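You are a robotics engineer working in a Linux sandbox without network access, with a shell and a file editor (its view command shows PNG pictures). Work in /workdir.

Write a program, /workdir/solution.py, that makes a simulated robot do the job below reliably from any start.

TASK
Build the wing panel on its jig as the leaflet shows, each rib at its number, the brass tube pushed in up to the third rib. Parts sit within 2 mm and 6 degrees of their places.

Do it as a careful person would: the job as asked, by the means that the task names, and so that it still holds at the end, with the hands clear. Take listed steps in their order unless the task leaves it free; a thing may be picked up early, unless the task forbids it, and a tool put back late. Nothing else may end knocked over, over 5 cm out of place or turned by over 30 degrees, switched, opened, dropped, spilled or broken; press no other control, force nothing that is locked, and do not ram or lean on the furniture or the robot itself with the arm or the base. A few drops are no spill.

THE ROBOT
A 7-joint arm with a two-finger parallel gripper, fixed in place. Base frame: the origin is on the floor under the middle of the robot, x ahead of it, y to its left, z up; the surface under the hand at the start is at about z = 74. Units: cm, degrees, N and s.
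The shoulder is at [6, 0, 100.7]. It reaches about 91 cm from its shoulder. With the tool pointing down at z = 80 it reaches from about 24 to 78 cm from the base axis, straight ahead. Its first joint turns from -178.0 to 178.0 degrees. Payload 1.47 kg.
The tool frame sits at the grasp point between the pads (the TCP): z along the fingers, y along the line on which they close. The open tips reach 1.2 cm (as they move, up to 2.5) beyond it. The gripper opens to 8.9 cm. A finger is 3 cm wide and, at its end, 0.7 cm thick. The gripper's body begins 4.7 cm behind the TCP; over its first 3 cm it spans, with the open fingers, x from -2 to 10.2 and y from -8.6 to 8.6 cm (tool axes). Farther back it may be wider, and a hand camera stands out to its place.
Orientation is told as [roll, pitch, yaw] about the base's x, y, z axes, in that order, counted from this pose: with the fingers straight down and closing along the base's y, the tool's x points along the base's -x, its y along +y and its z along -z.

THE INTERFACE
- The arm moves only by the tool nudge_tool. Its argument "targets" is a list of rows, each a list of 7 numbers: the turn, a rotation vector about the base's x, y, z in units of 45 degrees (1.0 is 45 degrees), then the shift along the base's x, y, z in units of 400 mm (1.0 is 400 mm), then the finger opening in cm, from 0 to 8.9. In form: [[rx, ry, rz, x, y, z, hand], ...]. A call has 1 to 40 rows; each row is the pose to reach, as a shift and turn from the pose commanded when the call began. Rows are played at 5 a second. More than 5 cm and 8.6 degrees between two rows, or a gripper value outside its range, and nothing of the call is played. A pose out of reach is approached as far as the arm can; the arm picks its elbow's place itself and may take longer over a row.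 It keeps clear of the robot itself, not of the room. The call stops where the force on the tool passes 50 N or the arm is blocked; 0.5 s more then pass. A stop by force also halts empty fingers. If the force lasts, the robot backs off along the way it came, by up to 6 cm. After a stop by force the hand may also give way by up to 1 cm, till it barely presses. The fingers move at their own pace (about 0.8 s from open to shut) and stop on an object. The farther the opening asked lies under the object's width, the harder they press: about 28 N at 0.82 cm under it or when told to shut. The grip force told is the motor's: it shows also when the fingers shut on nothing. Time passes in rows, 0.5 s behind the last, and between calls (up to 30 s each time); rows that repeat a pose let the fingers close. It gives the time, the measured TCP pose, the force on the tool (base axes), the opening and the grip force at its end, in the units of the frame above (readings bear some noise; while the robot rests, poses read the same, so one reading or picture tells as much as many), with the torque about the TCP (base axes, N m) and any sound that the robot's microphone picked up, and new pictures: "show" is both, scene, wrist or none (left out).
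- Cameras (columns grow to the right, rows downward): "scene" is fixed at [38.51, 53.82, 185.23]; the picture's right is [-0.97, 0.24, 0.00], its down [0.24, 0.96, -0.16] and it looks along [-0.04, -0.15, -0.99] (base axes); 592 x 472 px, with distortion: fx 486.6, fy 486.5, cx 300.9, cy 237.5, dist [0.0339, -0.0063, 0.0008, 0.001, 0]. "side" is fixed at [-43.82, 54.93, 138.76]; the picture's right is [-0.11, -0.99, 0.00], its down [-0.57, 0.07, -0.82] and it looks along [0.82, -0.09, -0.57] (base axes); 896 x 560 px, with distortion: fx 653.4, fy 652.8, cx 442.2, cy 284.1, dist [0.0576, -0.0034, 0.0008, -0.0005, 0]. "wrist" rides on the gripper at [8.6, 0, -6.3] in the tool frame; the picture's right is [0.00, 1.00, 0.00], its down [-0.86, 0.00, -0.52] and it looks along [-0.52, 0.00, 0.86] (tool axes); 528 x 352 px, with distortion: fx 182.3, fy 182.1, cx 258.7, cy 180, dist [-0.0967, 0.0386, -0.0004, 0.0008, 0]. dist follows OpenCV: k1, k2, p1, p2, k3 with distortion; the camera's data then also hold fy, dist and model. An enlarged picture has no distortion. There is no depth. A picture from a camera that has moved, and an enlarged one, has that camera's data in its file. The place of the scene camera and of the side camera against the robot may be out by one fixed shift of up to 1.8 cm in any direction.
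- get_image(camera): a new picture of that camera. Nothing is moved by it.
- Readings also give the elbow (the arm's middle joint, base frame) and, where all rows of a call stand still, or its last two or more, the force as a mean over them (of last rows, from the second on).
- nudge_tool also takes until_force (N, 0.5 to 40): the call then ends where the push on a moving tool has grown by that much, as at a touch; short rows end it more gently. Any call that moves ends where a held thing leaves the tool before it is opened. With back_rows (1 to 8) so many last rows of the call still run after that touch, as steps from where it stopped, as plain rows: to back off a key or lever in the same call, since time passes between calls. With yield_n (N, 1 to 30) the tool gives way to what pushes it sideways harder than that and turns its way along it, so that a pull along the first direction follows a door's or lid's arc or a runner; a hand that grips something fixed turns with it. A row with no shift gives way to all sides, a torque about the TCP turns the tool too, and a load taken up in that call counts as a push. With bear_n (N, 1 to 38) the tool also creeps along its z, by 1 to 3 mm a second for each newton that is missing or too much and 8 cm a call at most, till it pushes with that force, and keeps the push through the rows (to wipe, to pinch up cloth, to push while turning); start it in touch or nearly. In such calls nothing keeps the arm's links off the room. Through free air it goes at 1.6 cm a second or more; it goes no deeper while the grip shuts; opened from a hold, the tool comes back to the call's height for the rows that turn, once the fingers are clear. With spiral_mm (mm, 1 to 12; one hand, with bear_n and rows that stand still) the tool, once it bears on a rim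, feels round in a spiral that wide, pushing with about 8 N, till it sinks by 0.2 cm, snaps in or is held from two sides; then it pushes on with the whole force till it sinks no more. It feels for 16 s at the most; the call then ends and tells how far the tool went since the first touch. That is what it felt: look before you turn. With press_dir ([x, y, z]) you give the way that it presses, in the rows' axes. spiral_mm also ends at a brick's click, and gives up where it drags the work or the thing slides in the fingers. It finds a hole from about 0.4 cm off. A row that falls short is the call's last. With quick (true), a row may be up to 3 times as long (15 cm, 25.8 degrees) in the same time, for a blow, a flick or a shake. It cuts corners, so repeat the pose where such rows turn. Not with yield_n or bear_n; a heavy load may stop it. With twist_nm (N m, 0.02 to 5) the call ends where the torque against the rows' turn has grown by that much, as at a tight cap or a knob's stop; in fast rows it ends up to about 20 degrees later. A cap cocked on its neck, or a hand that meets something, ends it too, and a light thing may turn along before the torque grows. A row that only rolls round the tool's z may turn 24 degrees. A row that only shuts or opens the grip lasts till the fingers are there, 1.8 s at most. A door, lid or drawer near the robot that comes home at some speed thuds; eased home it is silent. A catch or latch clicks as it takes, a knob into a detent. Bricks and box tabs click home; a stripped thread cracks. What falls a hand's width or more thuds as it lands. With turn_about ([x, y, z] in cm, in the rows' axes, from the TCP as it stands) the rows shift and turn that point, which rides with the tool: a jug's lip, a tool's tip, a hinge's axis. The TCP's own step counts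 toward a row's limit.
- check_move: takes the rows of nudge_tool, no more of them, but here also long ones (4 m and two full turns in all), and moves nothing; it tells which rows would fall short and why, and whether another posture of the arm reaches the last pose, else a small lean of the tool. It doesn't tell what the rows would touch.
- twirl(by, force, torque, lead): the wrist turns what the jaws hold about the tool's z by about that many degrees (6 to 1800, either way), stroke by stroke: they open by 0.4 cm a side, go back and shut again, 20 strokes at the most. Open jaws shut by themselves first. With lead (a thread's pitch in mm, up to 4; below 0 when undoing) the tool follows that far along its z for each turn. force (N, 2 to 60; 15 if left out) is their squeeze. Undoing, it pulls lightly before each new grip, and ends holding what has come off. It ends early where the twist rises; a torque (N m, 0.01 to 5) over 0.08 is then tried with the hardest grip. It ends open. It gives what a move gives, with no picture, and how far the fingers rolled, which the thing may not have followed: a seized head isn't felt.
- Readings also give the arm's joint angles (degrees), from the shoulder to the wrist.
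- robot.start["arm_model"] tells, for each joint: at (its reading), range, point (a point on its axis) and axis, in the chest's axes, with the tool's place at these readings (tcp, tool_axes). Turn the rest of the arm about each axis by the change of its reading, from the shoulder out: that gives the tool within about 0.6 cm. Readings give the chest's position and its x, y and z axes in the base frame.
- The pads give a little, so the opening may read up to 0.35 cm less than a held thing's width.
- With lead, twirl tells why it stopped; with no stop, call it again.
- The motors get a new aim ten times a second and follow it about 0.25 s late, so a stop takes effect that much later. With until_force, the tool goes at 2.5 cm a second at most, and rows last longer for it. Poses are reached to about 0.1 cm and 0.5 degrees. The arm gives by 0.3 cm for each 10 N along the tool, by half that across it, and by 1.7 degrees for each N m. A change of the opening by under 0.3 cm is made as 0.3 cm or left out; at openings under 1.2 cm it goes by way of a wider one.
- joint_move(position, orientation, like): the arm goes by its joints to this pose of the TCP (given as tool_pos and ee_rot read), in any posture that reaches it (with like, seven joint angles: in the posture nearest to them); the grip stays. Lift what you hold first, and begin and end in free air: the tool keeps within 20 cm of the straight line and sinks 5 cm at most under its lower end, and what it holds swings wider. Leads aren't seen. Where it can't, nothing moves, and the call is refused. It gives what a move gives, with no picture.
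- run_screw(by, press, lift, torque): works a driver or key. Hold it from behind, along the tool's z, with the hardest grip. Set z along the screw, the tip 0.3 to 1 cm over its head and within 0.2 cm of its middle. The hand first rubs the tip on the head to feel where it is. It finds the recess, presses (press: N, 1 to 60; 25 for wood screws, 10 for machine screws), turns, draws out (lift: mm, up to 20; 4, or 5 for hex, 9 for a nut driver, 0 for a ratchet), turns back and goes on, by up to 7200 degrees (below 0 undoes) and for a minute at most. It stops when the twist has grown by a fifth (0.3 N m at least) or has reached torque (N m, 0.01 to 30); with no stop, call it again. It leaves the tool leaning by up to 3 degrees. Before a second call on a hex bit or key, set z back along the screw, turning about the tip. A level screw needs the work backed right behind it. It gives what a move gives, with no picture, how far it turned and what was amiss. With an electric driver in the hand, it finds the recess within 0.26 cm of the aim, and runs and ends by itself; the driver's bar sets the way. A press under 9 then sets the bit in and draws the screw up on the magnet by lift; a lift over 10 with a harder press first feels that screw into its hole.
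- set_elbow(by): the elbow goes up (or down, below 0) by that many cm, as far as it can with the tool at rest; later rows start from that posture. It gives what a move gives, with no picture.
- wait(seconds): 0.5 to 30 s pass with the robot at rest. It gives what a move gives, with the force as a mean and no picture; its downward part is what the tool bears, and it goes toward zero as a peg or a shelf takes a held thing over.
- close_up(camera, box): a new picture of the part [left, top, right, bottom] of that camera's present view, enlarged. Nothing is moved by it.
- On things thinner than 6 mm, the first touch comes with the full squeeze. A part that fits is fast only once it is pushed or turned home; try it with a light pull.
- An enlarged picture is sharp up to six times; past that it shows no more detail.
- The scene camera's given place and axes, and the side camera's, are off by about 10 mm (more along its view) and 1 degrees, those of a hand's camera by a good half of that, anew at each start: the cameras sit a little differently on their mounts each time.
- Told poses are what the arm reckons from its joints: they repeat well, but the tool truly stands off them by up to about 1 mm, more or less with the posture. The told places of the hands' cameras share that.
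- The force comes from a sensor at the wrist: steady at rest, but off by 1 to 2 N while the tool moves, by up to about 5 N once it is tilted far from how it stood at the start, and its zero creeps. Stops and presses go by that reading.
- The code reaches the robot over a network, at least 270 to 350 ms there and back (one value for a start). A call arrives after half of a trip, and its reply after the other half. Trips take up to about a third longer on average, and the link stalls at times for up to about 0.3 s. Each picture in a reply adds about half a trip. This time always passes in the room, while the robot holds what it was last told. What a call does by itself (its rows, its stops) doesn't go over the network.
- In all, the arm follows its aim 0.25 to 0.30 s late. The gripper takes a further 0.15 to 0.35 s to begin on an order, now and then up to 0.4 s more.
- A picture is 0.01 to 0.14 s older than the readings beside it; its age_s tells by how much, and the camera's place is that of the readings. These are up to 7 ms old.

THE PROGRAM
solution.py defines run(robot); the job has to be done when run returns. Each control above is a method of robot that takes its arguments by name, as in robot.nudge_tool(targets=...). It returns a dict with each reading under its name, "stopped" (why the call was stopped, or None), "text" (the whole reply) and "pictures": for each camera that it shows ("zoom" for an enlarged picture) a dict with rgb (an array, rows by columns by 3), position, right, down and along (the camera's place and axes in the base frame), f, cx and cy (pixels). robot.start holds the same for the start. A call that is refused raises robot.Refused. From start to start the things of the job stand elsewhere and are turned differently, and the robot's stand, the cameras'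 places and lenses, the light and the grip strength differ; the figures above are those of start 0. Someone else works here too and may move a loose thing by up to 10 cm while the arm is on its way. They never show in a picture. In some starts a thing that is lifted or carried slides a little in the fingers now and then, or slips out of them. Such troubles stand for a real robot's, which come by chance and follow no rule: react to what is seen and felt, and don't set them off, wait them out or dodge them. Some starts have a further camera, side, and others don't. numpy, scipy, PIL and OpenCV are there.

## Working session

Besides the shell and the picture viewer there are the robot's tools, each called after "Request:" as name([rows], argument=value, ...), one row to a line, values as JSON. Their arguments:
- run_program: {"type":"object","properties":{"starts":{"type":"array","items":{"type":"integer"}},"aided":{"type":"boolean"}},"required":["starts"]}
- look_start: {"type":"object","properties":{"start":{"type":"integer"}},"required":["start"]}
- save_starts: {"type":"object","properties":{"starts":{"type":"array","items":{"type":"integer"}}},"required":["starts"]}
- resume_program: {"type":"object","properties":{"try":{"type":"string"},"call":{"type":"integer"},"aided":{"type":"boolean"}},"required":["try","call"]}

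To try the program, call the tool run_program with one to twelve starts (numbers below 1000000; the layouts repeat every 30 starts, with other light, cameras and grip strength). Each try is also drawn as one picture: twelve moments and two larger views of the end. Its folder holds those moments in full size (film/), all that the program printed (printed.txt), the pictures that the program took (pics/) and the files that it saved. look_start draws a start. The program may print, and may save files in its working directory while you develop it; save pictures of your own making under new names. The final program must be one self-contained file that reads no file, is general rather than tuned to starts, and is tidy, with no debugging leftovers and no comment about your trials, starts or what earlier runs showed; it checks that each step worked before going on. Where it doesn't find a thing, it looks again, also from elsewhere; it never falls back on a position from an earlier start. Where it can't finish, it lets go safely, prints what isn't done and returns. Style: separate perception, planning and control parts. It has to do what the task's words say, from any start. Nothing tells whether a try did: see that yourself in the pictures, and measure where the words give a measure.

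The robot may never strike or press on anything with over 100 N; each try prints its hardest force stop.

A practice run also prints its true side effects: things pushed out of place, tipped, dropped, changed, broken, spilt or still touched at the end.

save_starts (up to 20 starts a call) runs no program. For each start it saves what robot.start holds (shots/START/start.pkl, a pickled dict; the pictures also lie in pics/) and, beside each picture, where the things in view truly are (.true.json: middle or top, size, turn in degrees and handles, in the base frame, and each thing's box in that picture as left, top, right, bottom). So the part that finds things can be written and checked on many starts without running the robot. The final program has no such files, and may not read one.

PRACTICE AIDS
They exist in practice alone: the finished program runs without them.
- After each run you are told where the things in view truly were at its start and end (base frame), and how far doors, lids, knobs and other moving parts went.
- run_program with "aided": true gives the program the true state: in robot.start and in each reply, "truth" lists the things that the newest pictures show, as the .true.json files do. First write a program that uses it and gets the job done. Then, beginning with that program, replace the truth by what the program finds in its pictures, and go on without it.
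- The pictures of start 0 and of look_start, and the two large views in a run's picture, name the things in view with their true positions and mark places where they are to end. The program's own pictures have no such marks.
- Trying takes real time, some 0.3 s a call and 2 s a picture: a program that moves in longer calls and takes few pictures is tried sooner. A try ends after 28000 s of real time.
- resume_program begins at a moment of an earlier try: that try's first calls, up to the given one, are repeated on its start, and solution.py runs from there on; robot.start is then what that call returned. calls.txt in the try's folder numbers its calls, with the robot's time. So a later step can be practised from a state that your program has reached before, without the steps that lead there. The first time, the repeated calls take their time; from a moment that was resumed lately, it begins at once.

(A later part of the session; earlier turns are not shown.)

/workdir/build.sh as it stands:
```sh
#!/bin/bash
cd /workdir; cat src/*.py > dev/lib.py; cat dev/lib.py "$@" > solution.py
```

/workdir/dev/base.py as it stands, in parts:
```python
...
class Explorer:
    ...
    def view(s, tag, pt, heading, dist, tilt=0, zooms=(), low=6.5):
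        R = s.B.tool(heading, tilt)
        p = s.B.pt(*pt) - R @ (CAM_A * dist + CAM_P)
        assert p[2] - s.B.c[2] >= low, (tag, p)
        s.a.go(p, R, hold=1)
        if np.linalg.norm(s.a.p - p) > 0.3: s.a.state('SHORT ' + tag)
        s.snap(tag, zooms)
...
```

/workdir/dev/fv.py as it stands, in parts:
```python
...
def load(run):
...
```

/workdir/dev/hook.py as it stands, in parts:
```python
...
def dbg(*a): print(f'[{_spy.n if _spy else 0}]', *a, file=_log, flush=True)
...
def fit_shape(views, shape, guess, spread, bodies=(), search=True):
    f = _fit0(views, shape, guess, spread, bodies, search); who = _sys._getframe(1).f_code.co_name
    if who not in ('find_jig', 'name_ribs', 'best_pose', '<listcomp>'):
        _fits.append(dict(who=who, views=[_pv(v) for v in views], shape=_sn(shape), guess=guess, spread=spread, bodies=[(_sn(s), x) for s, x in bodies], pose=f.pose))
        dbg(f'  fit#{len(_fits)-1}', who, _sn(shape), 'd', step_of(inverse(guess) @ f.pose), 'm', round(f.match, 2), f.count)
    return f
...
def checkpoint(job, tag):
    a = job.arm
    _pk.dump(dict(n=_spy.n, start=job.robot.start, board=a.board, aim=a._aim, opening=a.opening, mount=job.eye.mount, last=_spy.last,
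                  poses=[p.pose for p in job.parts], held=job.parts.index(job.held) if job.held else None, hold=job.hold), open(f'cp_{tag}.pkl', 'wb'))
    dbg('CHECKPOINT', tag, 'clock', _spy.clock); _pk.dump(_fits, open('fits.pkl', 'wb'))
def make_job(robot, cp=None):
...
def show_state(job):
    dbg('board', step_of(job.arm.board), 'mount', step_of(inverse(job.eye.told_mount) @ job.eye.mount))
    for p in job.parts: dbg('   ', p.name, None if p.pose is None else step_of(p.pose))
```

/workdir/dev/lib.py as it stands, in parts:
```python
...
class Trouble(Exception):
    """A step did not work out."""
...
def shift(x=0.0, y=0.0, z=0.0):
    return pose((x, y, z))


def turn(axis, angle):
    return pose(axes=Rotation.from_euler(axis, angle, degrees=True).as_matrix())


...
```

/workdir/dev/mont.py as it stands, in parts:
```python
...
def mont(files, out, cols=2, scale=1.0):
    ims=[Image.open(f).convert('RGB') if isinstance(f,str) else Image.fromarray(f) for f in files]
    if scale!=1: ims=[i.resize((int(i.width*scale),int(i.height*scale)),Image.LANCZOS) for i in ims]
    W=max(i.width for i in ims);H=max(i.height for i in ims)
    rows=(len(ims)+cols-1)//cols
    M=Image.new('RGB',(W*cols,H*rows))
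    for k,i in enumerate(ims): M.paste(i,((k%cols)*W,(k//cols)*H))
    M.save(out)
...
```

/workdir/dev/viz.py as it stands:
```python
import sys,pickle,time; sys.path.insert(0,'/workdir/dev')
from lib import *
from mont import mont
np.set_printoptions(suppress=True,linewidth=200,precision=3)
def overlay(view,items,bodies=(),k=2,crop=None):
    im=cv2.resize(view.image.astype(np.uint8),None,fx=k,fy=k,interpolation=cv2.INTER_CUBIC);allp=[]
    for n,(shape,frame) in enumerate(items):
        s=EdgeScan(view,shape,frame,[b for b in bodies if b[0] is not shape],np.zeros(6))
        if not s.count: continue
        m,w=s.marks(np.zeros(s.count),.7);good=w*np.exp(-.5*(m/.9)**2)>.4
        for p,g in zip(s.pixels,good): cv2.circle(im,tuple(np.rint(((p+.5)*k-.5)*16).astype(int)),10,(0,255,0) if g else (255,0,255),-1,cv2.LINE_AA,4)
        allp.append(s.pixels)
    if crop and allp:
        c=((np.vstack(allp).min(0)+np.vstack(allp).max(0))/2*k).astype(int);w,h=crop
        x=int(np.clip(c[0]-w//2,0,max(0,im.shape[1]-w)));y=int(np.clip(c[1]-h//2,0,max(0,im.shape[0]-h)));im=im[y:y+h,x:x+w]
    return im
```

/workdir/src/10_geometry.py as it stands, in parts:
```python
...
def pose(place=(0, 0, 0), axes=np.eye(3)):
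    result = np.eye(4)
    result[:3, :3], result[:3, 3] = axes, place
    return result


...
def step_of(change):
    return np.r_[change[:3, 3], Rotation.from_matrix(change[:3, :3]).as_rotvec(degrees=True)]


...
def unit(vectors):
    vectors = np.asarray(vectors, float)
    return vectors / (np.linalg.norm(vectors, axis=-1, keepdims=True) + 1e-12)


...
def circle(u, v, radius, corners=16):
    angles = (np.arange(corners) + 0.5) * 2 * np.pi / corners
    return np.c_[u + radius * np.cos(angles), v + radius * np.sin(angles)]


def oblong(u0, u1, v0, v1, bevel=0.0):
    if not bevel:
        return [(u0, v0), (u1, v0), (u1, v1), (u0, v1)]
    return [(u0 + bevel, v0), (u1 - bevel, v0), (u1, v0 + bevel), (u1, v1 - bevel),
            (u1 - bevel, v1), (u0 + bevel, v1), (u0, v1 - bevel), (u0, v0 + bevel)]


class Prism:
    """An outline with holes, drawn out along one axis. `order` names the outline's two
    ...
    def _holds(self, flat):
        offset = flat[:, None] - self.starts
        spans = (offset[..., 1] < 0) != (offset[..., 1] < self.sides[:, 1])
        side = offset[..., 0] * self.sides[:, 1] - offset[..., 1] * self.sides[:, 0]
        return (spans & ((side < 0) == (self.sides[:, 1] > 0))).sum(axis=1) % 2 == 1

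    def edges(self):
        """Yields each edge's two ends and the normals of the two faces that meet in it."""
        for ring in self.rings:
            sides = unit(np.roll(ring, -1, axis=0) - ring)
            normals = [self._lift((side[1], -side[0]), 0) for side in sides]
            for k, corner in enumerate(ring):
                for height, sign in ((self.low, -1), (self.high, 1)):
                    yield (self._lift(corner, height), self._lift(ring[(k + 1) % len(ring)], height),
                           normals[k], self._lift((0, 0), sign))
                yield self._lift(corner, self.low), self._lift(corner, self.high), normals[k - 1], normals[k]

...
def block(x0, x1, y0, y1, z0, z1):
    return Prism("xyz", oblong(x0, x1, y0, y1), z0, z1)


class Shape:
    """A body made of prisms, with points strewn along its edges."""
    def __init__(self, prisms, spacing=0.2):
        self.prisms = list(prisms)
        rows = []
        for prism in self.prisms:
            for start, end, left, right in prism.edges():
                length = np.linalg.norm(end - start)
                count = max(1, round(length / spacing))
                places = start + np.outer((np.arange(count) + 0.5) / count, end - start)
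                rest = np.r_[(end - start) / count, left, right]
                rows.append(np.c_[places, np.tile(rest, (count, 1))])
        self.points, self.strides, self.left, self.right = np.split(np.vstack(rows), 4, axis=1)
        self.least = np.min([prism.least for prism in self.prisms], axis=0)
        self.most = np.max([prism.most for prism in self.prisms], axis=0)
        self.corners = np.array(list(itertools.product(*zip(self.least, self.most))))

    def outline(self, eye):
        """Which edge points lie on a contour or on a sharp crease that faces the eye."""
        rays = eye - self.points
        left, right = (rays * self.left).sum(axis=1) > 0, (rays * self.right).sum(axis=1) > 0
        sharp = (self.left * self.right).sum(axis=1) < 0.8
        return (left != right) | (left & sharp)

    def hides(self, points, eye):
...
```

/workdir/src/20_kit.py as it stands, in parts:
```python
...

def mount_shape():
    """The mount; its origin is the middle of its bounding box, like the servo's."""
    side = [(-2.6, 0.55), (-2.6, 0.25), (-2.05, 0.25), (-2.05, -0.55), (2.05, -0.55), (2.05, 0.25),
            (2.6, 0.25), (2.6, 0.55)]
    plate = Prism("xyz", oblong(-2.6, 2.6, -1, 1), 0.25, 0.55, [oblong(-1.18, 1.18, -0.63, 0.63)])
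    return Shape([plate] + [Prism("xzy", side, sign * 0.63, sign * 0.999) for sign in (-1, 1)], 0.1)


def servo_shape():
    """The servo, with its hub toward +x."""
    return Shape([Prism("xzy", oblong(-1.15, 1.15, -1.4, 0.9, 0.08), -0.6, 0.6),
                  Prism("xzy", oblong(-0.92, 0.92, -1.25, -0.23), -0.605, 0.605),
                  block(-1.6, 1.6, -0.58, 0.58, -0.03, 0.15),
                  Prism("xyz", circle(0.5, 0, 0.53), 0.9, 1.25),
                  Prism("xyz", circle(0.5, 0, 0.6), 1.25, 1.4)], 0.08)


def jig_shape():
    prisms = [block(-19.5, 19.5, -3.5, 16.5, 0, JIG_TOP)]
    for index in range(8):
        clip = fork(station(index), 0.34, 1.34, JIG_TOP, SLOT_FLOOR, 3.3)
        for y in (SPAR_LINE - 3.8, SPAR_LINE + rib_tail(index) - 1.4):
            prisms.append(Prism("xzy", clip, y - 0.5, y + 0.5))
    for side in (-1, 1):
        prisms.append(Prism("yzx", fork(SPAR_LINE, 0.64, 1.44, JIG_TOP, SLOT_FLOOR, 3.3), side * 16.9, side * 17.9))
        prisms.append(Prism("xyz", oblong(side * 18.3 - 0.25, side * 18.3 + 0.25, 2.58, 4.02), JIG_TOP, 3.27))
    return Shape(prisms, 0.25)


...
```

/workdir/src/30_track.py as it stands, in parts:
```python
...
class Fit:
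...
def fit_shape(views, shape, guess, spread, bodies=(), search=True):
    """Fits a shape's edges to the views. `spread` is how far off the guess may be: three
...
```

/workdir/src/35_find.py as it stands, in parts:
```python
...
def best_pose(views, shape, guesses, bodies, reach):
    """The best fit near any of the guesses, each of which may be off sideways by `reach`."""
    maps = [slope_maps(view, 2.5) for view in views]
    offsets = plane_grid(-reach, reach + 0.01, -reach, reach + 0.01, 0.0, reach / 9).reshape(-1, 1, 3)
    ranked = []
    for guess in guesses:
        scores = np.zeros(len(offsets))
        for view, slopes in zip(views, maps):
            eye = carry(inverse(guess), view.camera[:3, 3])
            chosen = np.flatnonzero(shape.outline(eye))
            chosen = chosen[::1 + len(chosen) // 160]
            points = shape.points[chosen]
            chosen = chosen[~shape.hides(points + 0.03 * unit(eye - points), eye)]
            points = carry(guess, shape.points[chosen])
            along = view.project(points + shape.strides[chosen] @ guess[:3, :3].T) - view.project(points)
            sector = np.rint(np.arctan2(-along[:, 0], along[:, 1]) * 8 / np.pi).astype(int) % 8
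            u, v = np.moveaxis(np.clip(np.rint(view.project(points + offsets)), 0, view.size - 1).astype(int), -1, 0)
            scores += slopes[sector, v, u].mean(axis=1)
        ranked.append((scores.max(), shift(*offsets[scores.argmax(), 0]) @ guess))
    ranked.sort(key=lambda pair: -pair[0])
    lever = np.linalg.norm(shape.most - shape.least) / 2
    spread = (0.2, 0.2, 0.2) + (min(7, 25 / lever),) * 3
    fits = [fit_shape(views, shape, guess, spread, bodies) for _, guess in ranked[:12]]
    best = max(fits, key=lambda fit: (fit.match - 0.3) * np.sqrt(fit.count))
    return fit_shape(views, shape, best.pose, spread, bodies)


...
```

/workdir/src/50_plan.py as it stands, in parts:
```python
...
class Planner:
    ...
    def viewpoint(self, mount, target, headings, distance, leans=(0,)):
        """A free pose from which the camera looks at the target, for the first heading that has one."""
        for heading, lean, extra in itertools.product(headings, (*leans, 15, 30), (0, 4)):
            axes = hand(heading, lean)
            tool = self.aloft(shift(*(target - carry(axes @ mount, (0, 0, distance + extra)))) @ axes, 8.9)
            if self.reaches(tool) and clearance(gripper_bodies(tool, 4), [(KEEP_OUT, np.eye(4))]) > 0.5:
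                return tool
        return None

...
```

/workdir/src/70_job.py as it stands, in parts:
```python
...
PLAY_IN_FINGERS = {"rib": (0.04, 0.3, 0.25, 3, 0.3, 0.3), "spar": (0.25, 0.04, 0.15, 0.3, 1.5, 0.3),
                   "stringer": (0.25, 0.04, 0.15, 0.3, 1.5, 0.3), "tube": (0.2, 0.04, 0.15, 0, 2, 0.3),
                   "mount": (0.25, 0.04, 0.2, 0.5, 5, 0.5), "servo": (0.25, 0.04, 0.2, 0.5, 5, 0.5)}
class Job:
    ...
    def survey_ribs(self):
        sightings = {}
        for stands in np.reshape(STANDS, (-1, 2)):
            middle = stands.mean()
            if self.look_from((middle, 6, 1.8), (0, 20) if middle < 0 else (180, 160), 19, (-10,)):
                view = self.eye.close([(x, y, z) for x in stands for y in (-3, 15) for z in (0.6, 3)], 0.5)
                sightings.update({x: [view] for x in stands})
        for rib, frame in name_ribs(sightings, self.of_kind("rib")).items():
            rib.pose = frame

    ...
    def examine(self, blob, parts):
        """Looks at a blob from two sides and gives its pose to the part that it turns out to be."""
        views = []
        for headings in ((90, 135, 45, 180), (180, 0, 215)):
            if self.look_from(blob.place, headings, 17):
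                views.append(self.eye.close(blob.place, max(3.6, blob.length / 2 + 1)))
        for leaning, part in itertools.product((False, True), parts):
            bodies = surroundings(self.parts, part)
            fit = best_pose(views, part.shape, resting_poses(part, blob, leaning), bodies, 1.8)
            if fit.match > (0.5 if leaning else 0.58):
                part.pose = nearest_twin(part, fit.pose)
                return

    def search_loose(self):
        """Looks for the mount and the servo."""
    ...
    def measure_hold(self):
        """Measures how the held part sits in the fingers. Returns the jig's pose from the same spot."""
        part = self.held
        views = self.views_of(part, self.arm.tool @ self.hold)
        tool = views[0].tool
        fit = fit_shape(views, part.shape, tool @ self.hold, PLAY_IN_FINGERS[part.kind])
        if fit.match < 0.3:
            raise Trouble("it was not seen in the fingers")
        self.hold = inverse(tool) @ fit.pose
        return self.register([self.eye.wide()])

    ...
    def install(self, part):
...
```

View /workdir/v/m.png

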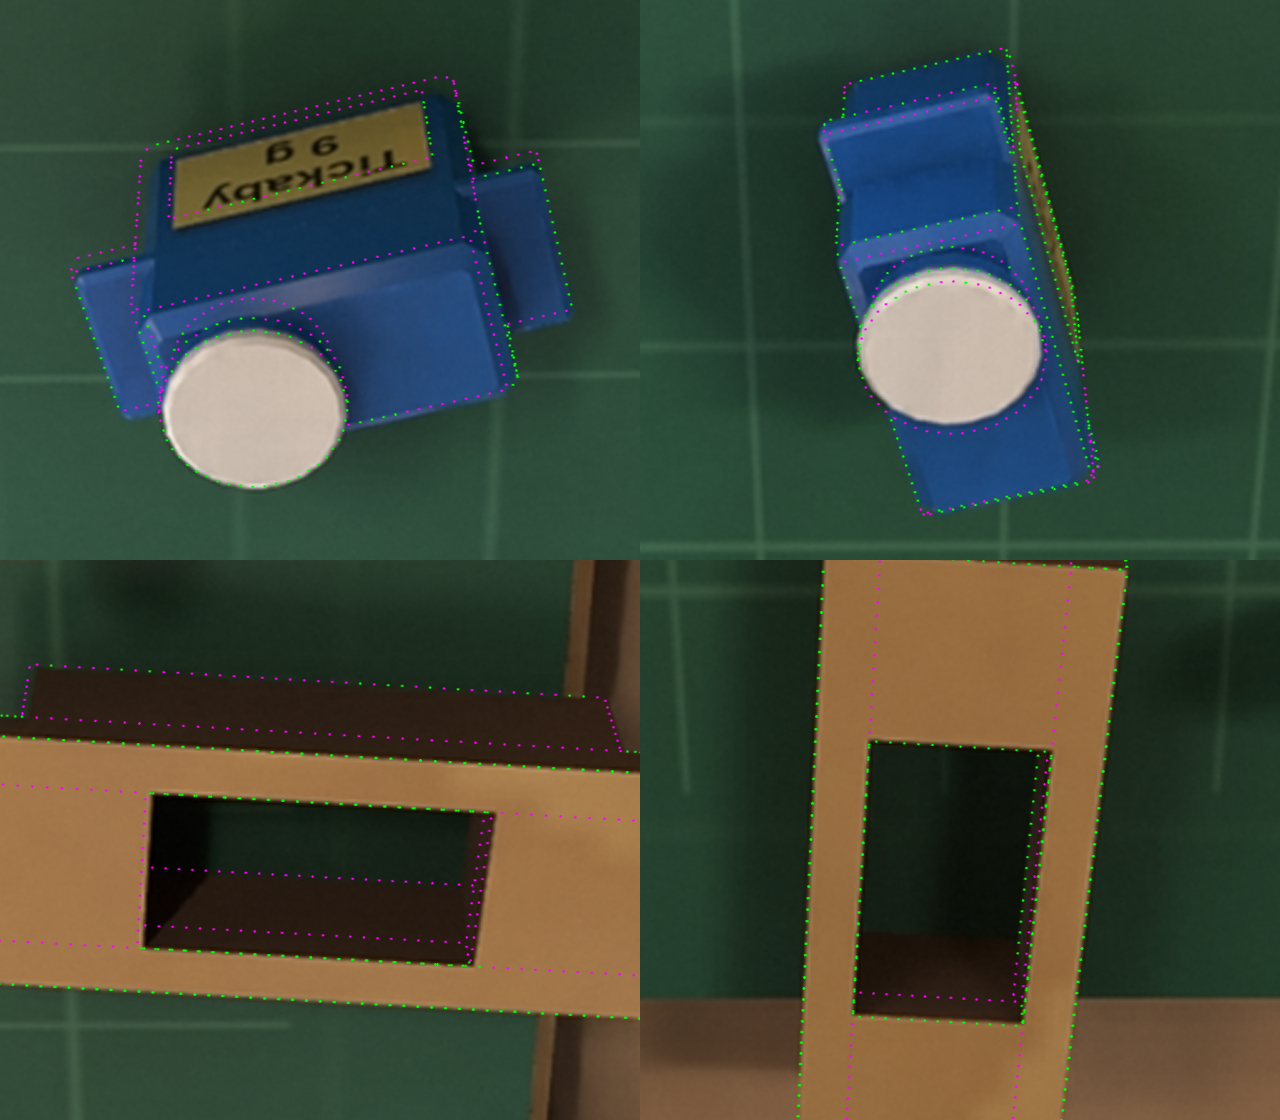

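```bash
cd /workdir && python3 - <<'EOF'
import re
p='src/10_geometry.py'; s=open(p).read()
s=s.replace('''    def edges(self):
        """Yields''','''    def contains(self, points):
        height = points[:, self.order[2]]
        return (height > self.low) & (height < self.high) & self._holds(points[:, self.order[:2]])

    def edges(self):
        """Yields''')
s=s.replace('''        self.corners = np.array(list(itertools.product(*zip(self.least, self.most))))
''','''        self.corners = np.array(list(itertools.product(*zip(self.least, self.most))))
        beside, across = (self.contains(self.points + 0.003 * side * (self.left - self.right)) for side in (1, -1))
        self.seam = (beside | across) & ~self.contains(self.points + 0.003 * (self.left + self.right))

    def contains(self, points):
        return np.any([prism.contains(points) for prism in self.prisms], axis=0)
''')
s=s.replace("        return (left != right) | (left & sharp)\n","        return ((left != right) | (left & sharp)) & ~self.seam\n")
open(p,'w').write(s)
p='src/20_kit.py'; s=open(p).read()
a=s.index('def mount_shape'); b=s.index('def jig_shape')
s=s[:a]+'''def mount_shape():
    """The mount; its origin is the middle of its bounding box, like the servo's."""
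    plate = Prism("xyz", oblong(-2.6, 2.6, -1, 1), 0.25, 0.55, [oblong(-1.18, 1.18, -0.63, 0.63)])
    return Shape([plate, block(-2.05, 2.05, 0.63, 1, -0.55, 0.25), block(-2.05, 2.05, -1, -0.63, -0.55, 0.25)], 0.1)


def servo_shape():
    """The servo, with its hub toward +x."""
    case = [block(-1.15, 1.15, -0.5, 0.5, -1.3, 0.8), block(-1.05, 1.05, -0.6, 0.6, -1.3, 0.8),
            block(-1.05, 1.05, -0.5, 0.5, -1.4, 0.9)]
    labels, flange = block(-0.92, 0.92, -0.605, 0.605, -1.25, -0.23), block(-1.6, 1.6, -0.58, 0.58, -0.03, 0.15)
    hub = [Prism("xyz", circle(0.5, 0, 0.53), 0.9, 1.25), Prism("xyz", circle(0.5, 0, 0.6), 1.25, 1.4)]
    return Shape([*case, labels, flange, *hub], 0.08)


'''+s[b:]
open(p,'w').write(s)
p='src/30_track.py'; s=open(p).read()
s=s.rstrip('\n')+'''


def fit_apart(views, shape, guess, spread, bodies=()):
    """Fits a small shape to each view by itself, as the views' places disagree a little, and
    crosses the lines of sight."""
    fits = [fit_shape([view], shape, guess, spread, bodies) for view in views]
    rays = [unit(fit.pose[:3, 3] - view.camera[:3, 3]) for fit, view in zip(fits, views)]
    shares = np.array([fit.match * fit.count for fit in fits]) + 1e-6
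    weights = [share * (np.eye(3) - 0.9 * np.outer(ray, ray)) for share, ray in zip(shares, rays)]
    place = np.linalg.solve(sum(weights), sum(weight @ fit.pose[:3, 3] for weight, fit in zip(weights, fits)))
    axes = Rotation.from_matrix([fit.pose[:3, :3] for fit in fits]).mean(shares).as_matrix()
    count = sum(fit.count for fit in fits)
    return Fit(pose(place, axes), shares.sum() / max(count, 1), count)


'''
open(p,'w').write(s)
p='src/35_find.py'; s=open(p).read()
s=s.replace("fits = [fit_shape(views, shape, guess, spread, bodies) for _, guess in ranked[:12]]","fits = [fit_apart(views, shape, guess, spread, bodies) for _, guess in ranked[:10]]")
s=s.replace("    return fit_shape(views, shape, best.pose, spread, bodies)\n","    return fit_apart(views, shape, best.pose, np.multiply(spread, 0.5), bodies)\n")
open(p,'w').write(s)
EOF
./build.sh && cat > dev/t4.py <<'EOF'
import sys; sys.path.insert(0,'/workdir/dev')
from fv import *
get=load('009'); ims=[]
for n in (6,7,10,13,16):
    f=get(n); t=time.time()
    r=best_pose(f['views'],f['shape'],f['guesses'],f['bodies'],1.8)
    print(n,step_of(r.pose),r.match,r.count,time.time()-t)
    for v in f['views']:
        q=fit_shape([v],f['shape'],r.pose,(.1,.1,.1,3,3,3),f['bodies']); print('    ',step_of(q.pose),q.match)
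        if n in(6,16): ims.append(overlay(v,[(f['shape'],q.pose)],f['bodies'],2.5,(640,560)))
mont(ims,'/workdir/v/m.png',2)
EOF
python3 dev/t4.py
```

```text
6 [ 43.044  -5.244   0.591   0.098   0.021 176.117] 0.8613612451495661 582 2.023472309112549
     [ 43.054  -5.295   0.538  -0.031   0.42  176.125] 0.8442196556232722
     [ 43.026  -5.222   0.602   0.255  -0.466 176.106] 0.8832058302492388
7 [  31.832   -9.638    1.507   -0.32     0.881 -164.72 ] 0.5427758145726774 945 2.8343677520751953
     [  31.856   -9.67     1.494    0.376    0.871 -164.333] 0.5587517485226334
     [  31.781   -9.616    1.533   -1.116    0.784 -165.16 ] 0.533129009143233
10 [  31.817   -9.603    1.54    -0.495    0.846 -165.35 ] 0.5508528233860465 969 2.60975980758667
     [  31.839   -9.686    1.457    0.159    0.866 -165.19 ] 0.5286554336037628
     [  31.772   -9.575    1.575   -1.011    0.821 -165.286] 0.56841444026571
13 [  31.805   -9.612    1.525   -0.411    0.689 -164.881] 0.5345001927122331 948 2.4289655685424805
     [  31.825   -9.679    1.474    0.412    0.943 -164.238] 0.5313598593801868
     [  31.756   -9.586    1.565   -0.994    0.777 -165.12 ] 0.528736486582679
16 [  31.795   -9.609    1.523   -0.277    0.902 -165.198] 0.5590695582223797 973 2.342125654220581
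     [  31.82    -9.663    1.47     0.598    0.928 -165.095] 0.5468021879529151
     [  31.729   -9.589    1.583   -0.894    0.896 -165.362] 0.5691772708192945
```

View /workdir/v/m.png

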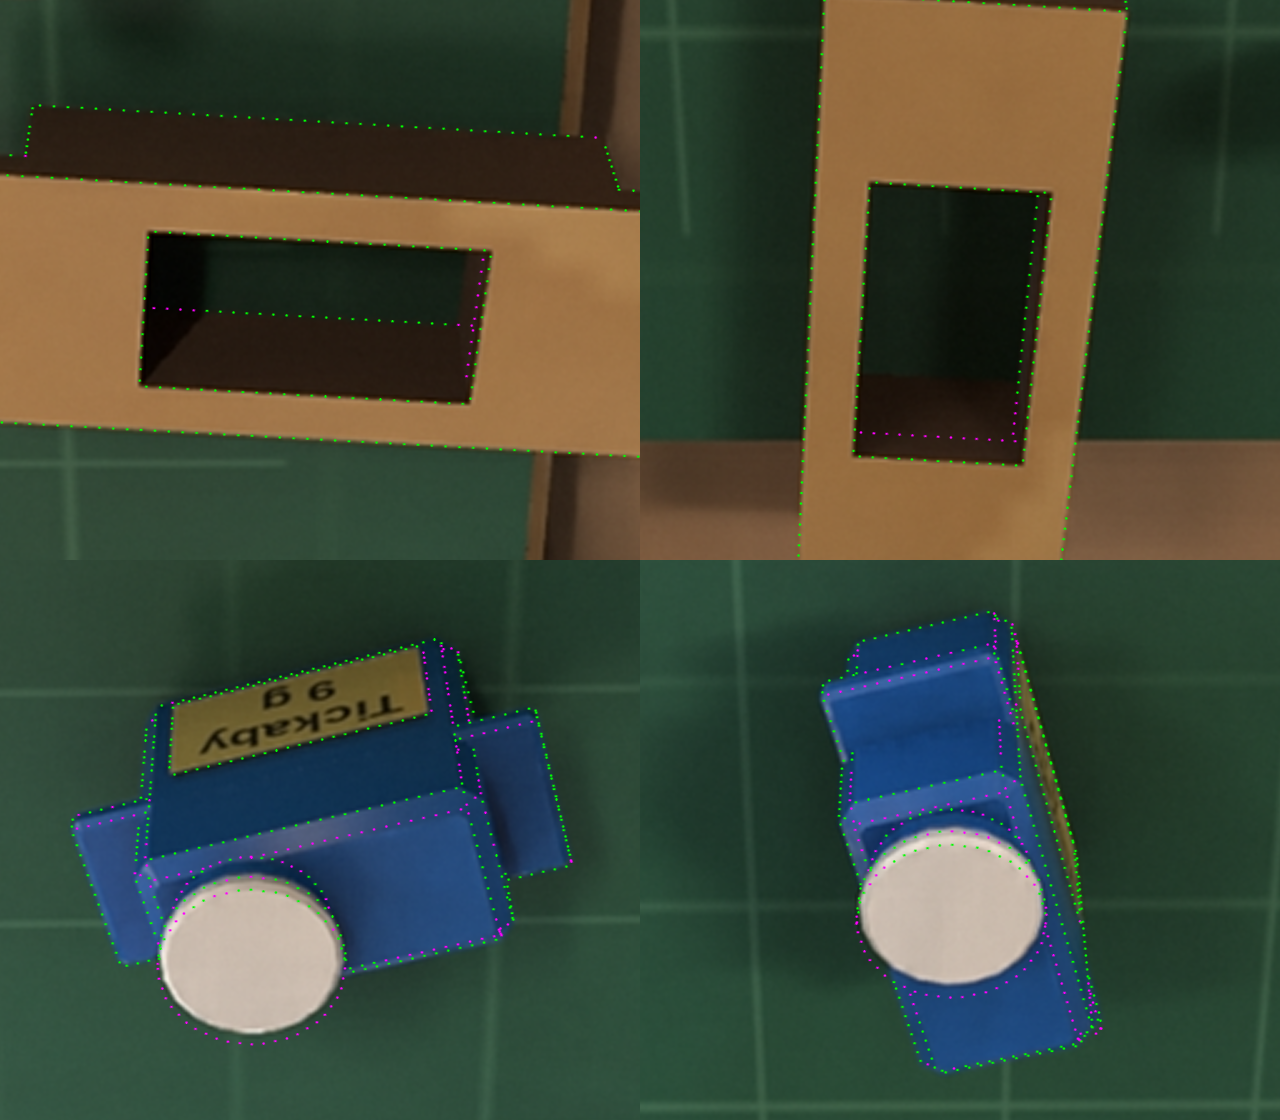

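```bash
cd /workdir && cat > dev/t5.py <<'EOF'
import sys; sys.path.insert(0,'/workdir/dev')
from fv import *
get=load('009')
P=dict(a=1.15,b=.6,top=.9,c=.12,lx=.92,l0=-1.25,l1=-.23,fx=1.6,fy=.58,f0=-.03,f1=.15,hx=.5,hr=.53,dr=.58,d0=1.2,d1=1.33)
def mk(P):
    g=type('g',(),P); c=g.c
    case=[block(-g.a,g.a,-g.b+c,g.b-c,-1.4+c,g.top-c),block(-g.a+c,g.a-c,-g.b,g.b,-1.4+c,g.top-c),block(-g.a+c,g.a-c,-g.b+c,g.b-c,-1.4,g.top)]
    return Shape(case+[block(-g.lx,g.lx,-g.b-.005,g.b+.005,g.l0,g.l1),block(-g.fx,g.fx,-g.fy,g.fy,g.f0,g.f1),Prism("xyz",circle(g.hx,0,g.hr),g.top,g.d0),Prism("xyz",circle(g.hx,0,g.dr),g.d0,g.d1)],.08)
V=[v for n in (7,16) for v in get(n)['views']]
T=[shift(31.8,-9.62,1.42)@turn('z',-165.1)]*4
def score(P,T,search=False):
    s=mk(P); F=[fit_shape([v],s,t,(.1,.1,.1,1,1,1),(),search) for v,t in zip(V,T)]
    return np.mean([f.match for f in F]),[f.pose for f in F]
best,T=score(P,T,True); print(best)
for it,d in enumerate((.04,.03,.02,.015)):
    for k in P:
        if k in 'ab': continue
        for sg in (1,-1):
            Q=dict(P); Q[k]+=sg*d; m,U=score(Q,T)
            if m>best+.001: best,P,T=m,Q,U; break
    print(round(best,3),{k:round(v,3) for k,v in P.items()})
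for t in T: print(step_of(t))
mont([overlay(v,[(mk(P),t)],(),2.5,(640,560)) for v,t in zip(V[2:],T[2:])],'/workdir/v/m.png',2)
EOF
time python3 dev/t5.py; grep -A12 '"aileron servo"' shots/4/pics/000_scene.true.json | tr -d '\n ' | cut -c1-400
```

```text
0.6033236692172212
0.683 {'a': 1.15, 'b': 0.6, 'top': 0.94, 'c': 0.12, 'lx': 0.92, 'l0': -1.25, 'l1': -0.23, 'fx': 1.6, 'fy': 0.54, 'f0': -0.03, 'f1': 0.11, 'hx': 0.5, 'hr': 0.53, 'dr': 0.58, 'd0': 1.2, 'd1': 1.29}
0.69 {'a': 1.15, 'b': 0.6, 'top': 0.94, 'c': 0.12, 'lx': 0.89, 'l0': -1.25, 'l1': -0.26, 'fx': 1.6, 'fy': 0.54, 'f0': -0.03, 'f1': 0.11, 'hx': 0.5, 'hr': 0.53, 'dr': 0.58, 'd0': 1.2, 'd1': 1.29}
0.701 {'a': 1.15, 'b': 0.6, 'top': 0.94, 'c': 0.12, 'lx': 0.91, 'l0': -1.27, 'l1': -0.26, 'fx': 1.6, 'fy': 0.54, 'f0': -0.03, 'f1': 0.11, 'hx': 0.5, 'hr': 0.51, 'dr': 0.58, 'd0': 1.2, 'd1': 1.29}
0.702 {'a': 1.15, 'b': 0.6, 'top': 0.94, 'c': 0.12, 'lx': 0.91, 'l0': -1.285, 'l1': -0.26, 'fx': 1.6, 'fy': 0.54, 'f0': -0.03, 'f1': 0.11, 'hx': 0.5, 'hr': 0.51, 'dr': 0.58, 'd0': 1.2, 'd1': 1.29}
[  31.852   -9.648    1.522   -0.002   -0.17  -165.36 ]
[  31.731   -9.623    1.615   -0.691    0.622 -165.238]
[  31.816   -9.649    1.505    0.038   -0.21  -165.331]
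[  31.706   -9.594    1.605   -0.75     0.614 -165.277]
{"time_s":0.0,"things":[{"name":"panelrib","centre":[48.5,27.8,77.3],"size":[0.3,17.1,2.4],"yaw":-45.0,"tilt":0,"foot_top_z":[76.1,78.5],"box":[420,119,454,194]},{"name":"panelrib","centre":[4.8,70.9,77.3],"size":[0.3,16.3,2.4],"yaw":-45.0,"tilt":0,"foot_top_z":[76.1,78.5],"box":[136,216,160,294]},{"name":"panelrib","centre":[-2.8,78.0,77.3],"size":[0.3,15.6,2.4],"yaw":-45.0,"tilt":0,"foot_top_z":
real	0m19.213s
user	0m32.951s
sys	0m4.518s
```

View /workdir/v/m.png

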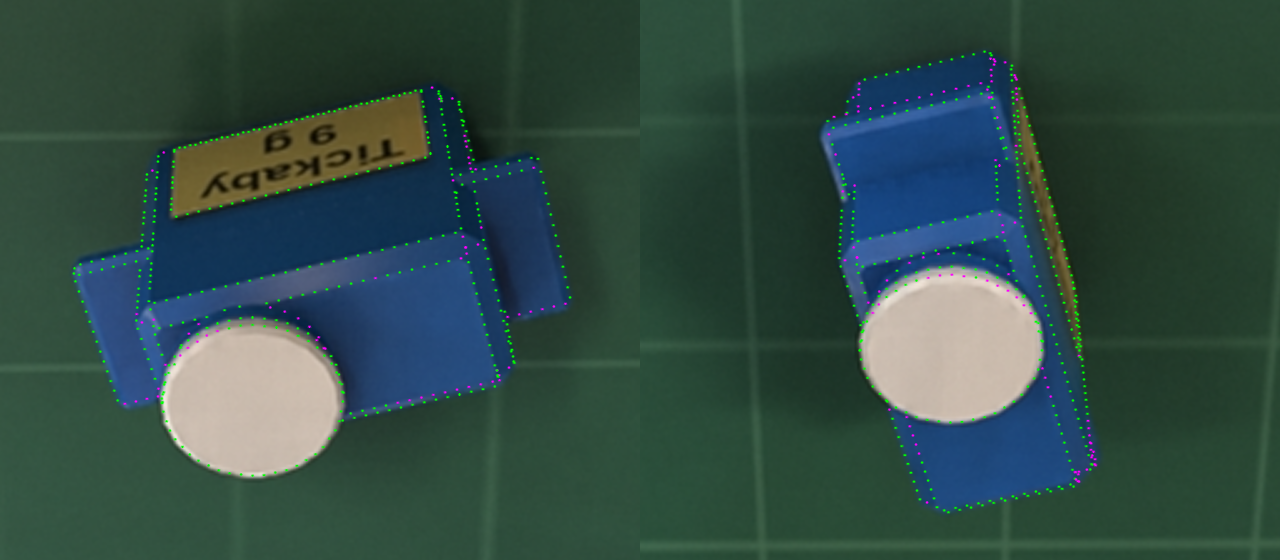

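```bash
cd /workdir && python3 - <<'EOF'
p='src/20_kit.py'; s=open(p).read()
a=s.index('    case = [block(-1.15'); b=s.index('    return Shape([*case')
s=s[:a]+'''    case = [block(-1.15, 1.15, -0.48, 0.48, -1.24, 0.88), block(-1.03, 1.03, -0.6, 0.6, -1.24, 0.88),
            block(-1.03, 1.03, -0.48, 0.48, -1.4, 1.0)]
    labels, flange = block(-0.91, 0.91, -0.605, 0.605, -1.21, -0.2), block(-1.6, 1.6, -0.55, 0.55, 0.03, 0.18)
    hub = [Prism("xyz", circle(0.5, 0, 0.51), 1.0, 1.26), Prism("xyz", circle(0.5, 0, 0.58), 1.26, 1.36)]
'''+s[b:]
open(p,'w').write(s)
p='src/50_plan.py'; s=open(p).read()
s=s.replace("(*leans, 15, 30), (0, 4))","(*leans, 15, 30, 42), (0, 4))")
open(p,'w').write(s)
p='src/70_job.py'; s=open(p).read()
s=s.replace("(0, 20) if middle < 0 else (180, 160), 19, (-10,))","(180, 160), 19, (-10, 0))")
s=s.replace("if fit.match > (0.5 if leaning else 0.58):","if fit.match > 0.5:")
s=s.replace('''        fit = fit_shape(views, part.shape, tool @ self.hold, PLAY_IN_FINGERS[part.kind])
        if fit.match < 0.3:
            raise Trouble("it was not seen in the fingers")
''','''        fit = fit_shape(views, part.shape, tool @ self.hold, PLAY_IN_FINGERS[part.kind])
        steady = fit_shape(views, part.shape, tool @ self.hold, (0.02, 0.02, 0.01, 0.1, 0.1, 0.1))
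        if fit.match < 0.3:
            raise Trouble("it was not seen in the fingers")
''')
open(p,'w').write(s)
p='dev/hook.py'; s=open(p).read()
s=s.replace("if who not in ('find_jig', 'name_ribs', 'best_pose', '<listcomp>'):","if who not in ('find_jig', 'name_ribs', 'best_pose', 'fit_apart', '<listcomp>'):")
open(p,'w').write(s)
EOF
cat > dev/e1.py <<'EOF'
def run(robot):
    job = make_job(robot, '009_start4/cp_2')
    try:
        for p in job.parts[3:9]: p.pose = None
        job.survey_ribs(); job.search_loose(); show_state(job); checkpoint(job, 'survey')
        for k, part in list(enumerate(job.parts))[3:]:
            dbg('==', part.name)
            try: job.install(part)
            except Trouble as t:
                print(part.name, 'TROUBLE', t); dbg('TROUBLE', t); break
            checkpoint(job, str(k))
    finally:
        checkpoint(job, 'end')
EOF
./build.sh dev/hook.py dev/e1.py
```

```text
(no output)
```

Request:
resume_program(try="009_start4", call=136)

```text
start 4: the program ran to its end; ended at 827 s after 293 calls; force stops 0; side effects: none; picture: runs/010_start4/film.png
truly, at the start (base frame, cm): panel rib middle [48.5, 27.8, 77.3], turned -45.0 degrees; panel rib middle [4.8, 70.9, 77.3], turned -45.0 degrees; panel rib middle [-2.8, 78.0, 77.3], turned -45.0 degrees; panel rib middle [55.1, 19.6, 77.3], turned -45.0 degrees; panel rib middle [7.7, 66.4, 77.3], turned -45.0 degrees; panel rib middle [50.9, 22.8, 77.3], turned -45.0 degrees; panel rib middle [-0.2, 73.3, 77.3], turned -45.0 degrees; panel rib middle [43.0, 29.6, 77.3], turned -45.0 degrees; spruce spar middle [11.9, 34.5, 77.0], turned -45.0 degrees; spruce spar middle [14.1, 36.7, 77.0], turned -45.0 degrees; carbon stringer middle [16.3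, 38.9, 76.9], turned -45.0 degrees; carbon stringer middle [18.4, 41.1, 76.9], turned -45.0 degrees; servo mount middle [49.4, 11.2, 76.0], turned 131.0 degrees; aileron servo middle [38.3, 16.0, 76.9], turned 150.0 degrees; joiner tube middle [-7.8, 60.1, 76.9], turned -45.0 degrees; wing jig middle [27.2, 49.9, 77.1], turned -45.0 degrees
truly, at the end (base frame, cm): panel rib middle [16.6, 61.6, 79.3], turned -45.0 degrees; panel rib middle [19.5, 58.1, 79.3], turned -45.0 degrees; panel rib middle [22.4, 54.7, 79.3], turned -45.0 degrees; panel rib middle [25.4, 51.2, 79.3], turned -45.0 degrees; panel rib middle [28.3, 47.8, 79.3], turned -45.0 degrees; panel rib middle [31.2, 44.3, 79.3], turned -45.0 degrees; panel rib middle [34.1, 40.9, 79.3], turned -45.0 degrees; panel rib middle [37.1, 37.5, 79.3], turned -45.0 degrees; spruce spar middle [25.0, 47.7, 80.2], turned -45.0 degrees; spruce spar middle [25.0, 47.6, 78.4], turned -45.0 degrees; carbon stringer middle [22.8, 45.5, 79.8], turned -45.0 degrees; carbon stringer middle [27.9, 50.7, 79.3], turned -45.0 degrees; servo mount middle [26.5, 49.1, 79.0], turned 135.0 degrees; aileron servo middle [26.6, 49.1, 79.6], turned -45.0 degrees; joiner tube middle [-7.8, 60.1, 76.9], turned -45.0 degrees; wing jig middle [27.2, 49.9, 77.1], turned -45.0 degrees
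rib W3 left -0.04 [0.12 0.73] 0.87
rib W4 left -0.06 [0.15 0.88] 0.85
rib W5 left -0.12 [0.19 0.8 ] 0.82
rib W6 left 0.03 [0.17 1.26] 0.84
rib W7 left 0.19 [0.15 1.27] 0.81
rib W8 left 0.01 [0.11 0.4 ] 0.85
servo mount left 0.16 [0.11 0.31] 0.92
servo left -0.0 [0.19 0.56] 0.64
rear stringer left -0.19 [0.26 1.52] 0.64
front stringer left -0.28 [0.13 0.62] 0.66
upper spar left 0.38 [0.14 0.67] 0.83
joiner tube TROUBLE no grasp
```

```bash
cd /workdir && cut -c1-160 runs/010_start4/debug.txt | grep -v "register\|settle\|CHECK" | tail -n +22
```

```text
[166]   fit#3 measure_hold rib W3 d [ 0.01 -0.08 -0.05  0.76  0.34 -0.06] m 0.91 200
[166]   fit#4 measure_hold rib W3 d [ 0.02 -0.01  0.   -0.01  0.09 -0.02] m 0.87 205
[170]   move TOUCH at [-6.75  4.89  5.87] togo [ 0.01  0.04 -0.56] f [ 0.3 -0.   1.2] w 0.27
[175]   fit#7 inspect rib W3 d [-0.03  0.07  0.03  0.33  0.64  0.07] m 0.87 265
[175] == rib W4
[179]   fit#8 pick rib W4 d [ 0.01 -0.09  0.01  0.02  0.01  0.05] m 0.78 334
[184]   move ok at [41.15  4.59  3.42] togo [ 0.02 -0.01  0.01] f [ 0.2  0.1 -0.3] w 1.6
[191]   fit#9 measure_hold rib W4 d [ 0.02  0.07 -0.05 -0.05  0.14 -0.02] m 0.85 178
[191]   fit#10 measure_hold rib W4 d [ 0.02 -0.   -0.    0.    0.05  0.  ] m 0.8 183
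[195]   move TOUCH at [-2.28  5.9   5.32] togo [ 0.01 -0.02 -0.54] f [ 0.8 -0.5  1. ] w 0.31
[200]   fit#13 inspect rib W4 d [-0.04  0.04  0.08  0.38  0.8   0.03] m 0.85 265
[200] == rib W5
[204]   fit#14 pick rib W5 d [ 0.03 -0.05  0.02  0.01  0.04 -0.07] m 0.8 215
[207]   move ok at [-25.51   4.65   3.37] togo [0.05 0.04 0.03] f [ 0.3  0.1 -0.4] w 1.6
[214]   fit#15 measure_hold rib W5 d [ 0.    0.11 -0.1   0.23  0.17  0.01] m 0.86 168
[214]   fit#16 measure_hold rib W5 d [ 0.01  0.   -0.    0.    0.06  0.06] m 0.8 182
[219]   move TOUCH at [2.22 5.91 5.39] togo [ 0.04 -0.06 -0.48] f [0.6 0.1 0.3] w 0.27
[224]   fit#19 inspect rib W5 d [-0.02  0.08  0.08  0.53  0.53  0.27] m 0.82 261
[224] == rib W6
[228]   fit#20 pick rib W6 d [-0.02  0.02 -0.    0.01  0.04 -0.04] m 0.78 293
[233]   move ok at [35.94  4.75  3.49] togo [ 0.02 -0.06 -0.08] f [ 0.4 -0.1 -0.5] w 1.6
[240]   fit#21 measure_hold rib W6 d [ 0.01  0.04  0.02 -0.06 -0.02  0.2 ] m 0.81 167
[240]   fit#22 measure_hold rib W6 d [0.   0.   0.   0.   0.03 0.16] m 0.73 121
[245]   move TOUCH at [6.72 6.02 5.49] togo [ 0.01 -0.06 -0.63] f [0.9 0.8 0.4] w 0.27
[250]   fit#25 inspect rib W6 d [-0.08  0.07  0.13  0.17  1.25 -0.01] m 0.84 225
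[250] == rib W7
[254]   fit#26 pick rib W7 d [ 0.06 -0.    0.    0.02 -0.03 -0.06] m 0.76 199
[259]   move ok at [-35.86   4.08   3.73] togo [-0.    0.04  0.  ] f [0.1 0.1 0. ] w 1.6
[266]   fit#27 measure_hold rib W7 d [ 0.01 -0.1   0.21 -0.63  0.29  0.27] m 0.78 150
[266]   fit#28 measure_hold rib W7 d [ 0.01  0.   -0.    0.    0.09  0.21] m 0.79 153
[271]   move TOUCH at [11.23  5.39  5.74] togo [ 0.    0.   -0.79] f [1.3 0.4 0. ] w 0.27
[276]   fit#31 inspect rib W7 d [-0.07  0.12  0.06  0.21  1.25 -0.13] m 0.81 211
[276] == rib W8
[280]   fit#32 pick rib W8 d [-0.   -0.01  0.02 -0.   -0.04 -0.15] m 0.85 263
[285]   move ok at [25.61  4.69  3.43] togo [-0.06 -0.02  0.01] f [ 0.4 -0.  -0.3] w 1.6
[292]   fit#33 measure_hold rib W8 d [ 0.02  0.11 -0.03  0.63  0.19  0.2 ] m 0.81 113
[292]   fit#34 measure_hold rib W8 d [ 0.02  0.   -0.    0.01  0.06  0.16] m 0.72 107
[297]   move TOUCH at [15.75  5.98  5.42] togo [ 0.01 -0.08 -0.61] f [ 0.4 -0.1  0.9] w 0.27
[302]   fit#37 inspect rib W8 d [ 0.04 -0.08 -0.02 -0.29 -0.25 -0.13] m 0.85 192
[302] == servo mount
[305]   fit#38 pick servo mount d [-0.01 -0.   -0.03 -0.31  0.2  -0.02] m 0.75 302
[309]   move ok at [43.06 -5.24  3.13] togo [-0.06  0.01 -0.05] f [ 0.3  0.1 -0.1] w 3.26
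[315]   fit#39 measure_hold servo mount d [-0.04  0.02  0.07 -0.12 -2.81  0.48] m 0.49 272
[315]   fit#40 measure_hold servo mount d [-0.03  0.01 -0.01 -0.02  0.03  0.09] m 0.5 294
[320]   move TOUCH at [0.19 5.38 6.21] togo [ 0.05  0.01 -0.76] f [0.3 0.3 0.1] w 2.01
[325]   fit#43 inspect servo mount d [ 0.05 -0.09 -0.03 -0.26  0.08 -0.15] m 0.92 297
[325] == servo
[328]   fit#44 pick servo d [-0.01  0.06  0.03  0.36  0.52 -0.13] m 0.71 340
[331]   move ok at [31.82 -9.69  4.26] togo [-0.    0.01  0.  ] f [0.4 0.2 0.3] w 2.52
[338]   fit#45 measure_hold servo d [-0.1   0.02  0.01 -0.62 -0.12  0.42] m 0.44 317
[338]   fit#46 measure_hold servo d [-0.06  0.03 -0.02 -0.01 -0.02 -0.01] m 0.39 315
[341]   move TOUCH at [0.1  5.39 6.94] togo [ 0.02 -0.02 -0.6 ] f [0.2 0.1 0.7] w 1.19
[346]   fit#49 inspect servo d [ 0.15 -0.09 -0.07 -0.37  0.06 -0.43] m 0.64 330
[346] == rear stringer
[350]   fit#50 pick rear stringer d [ 0.03  0.04  0.01 -0.   -0.01 -0.01] m 0.8 335
[355]   move ok at [ 4.46 -5.89  3.54] togo [0.06 0.01 0.02] f [0.2 0.4 0.2] w 1.84
[362]   fit#51 measure_hold rear stringer d [ 0.03  0.01 -0.04 -0.    0.3  -0.06] m 0.7 220
[362]   fit#52 measure_hold rear stringer d [-0.    0.01 -0.   -0.    0.   -0.04] m 0.69 223
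[367]   move TOUCH at [4.35 7.49 5.95] togo [ 0.08 -0.03 -0.41] f [ 0.3 -0.   0.8] w 0.48
[375]   fit#56 inspect rear stringer d [-0.08 -0.17 -0.14  1.52 -0.04 -0.13] m 0.64 658
[375] == front stringer
[379]   fit#57 pick rear stringer d [ 0.03  0.06  0.   -0.   -0.02  0.01] m 0.87 354
[384]   move ok at [-0.05 -8.92  3.59] togo [ 0.06 -0.04 -0.04] f [0.5 0.2 0.1] w 1.8
[391]   fit#58 measure_hold rear stringer d [ 0.05  0.   -0.16  0.   -0.97  0.37] m 0.73 255
[391]   fit#59 measure_hold rear stringer d [-0.    0.   -0.    0.    0.02  0.35] m 0.71 256
[396]   move TOUCH at [-0.05  0.22  6.49] togo [-0.02 -0.01 -0.32] f [0.5 0.1 0.6] w 0.48
[404]   fit#63 inspect rear stringer d [ 0.07 -0.04  0.06  0.61 -0.11 -0.05] m 0.66 695
[404] == upper spar
[408]   fit#64 pick lower spar d [ 0.02  0.05  0.03 -0.    0.04 -0.  ] m 0.95 357
[411]   move ok at [  0.03 -15.17   3.55] togo [-0.    0.    0.03] f [ 0.3 -0.   0.3] w 1.87
[418]   fit#65 measure_hold lower spar d [-0.   -0.    0.05 -0.   -0.07 -0.04] m 0.87 303
[418]   fit#66 measure_hold lower spar d [-0.   -0.    0.    0.    0.03 -0.05] m 0.87 304
[421]   move TOUCH at [-0.01  3.34  7.14] togo [ 0.04 -0.06 -0.98] f [ 0.6 -0.   0.9] w 0.61
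[429]   fit#70 inspect lower spar d [-0.06  0.11  0.02  0.66  0.14 -0.03] m 0.83 697
[429] == joiner tube
[429] TROUBLE no grasp
```

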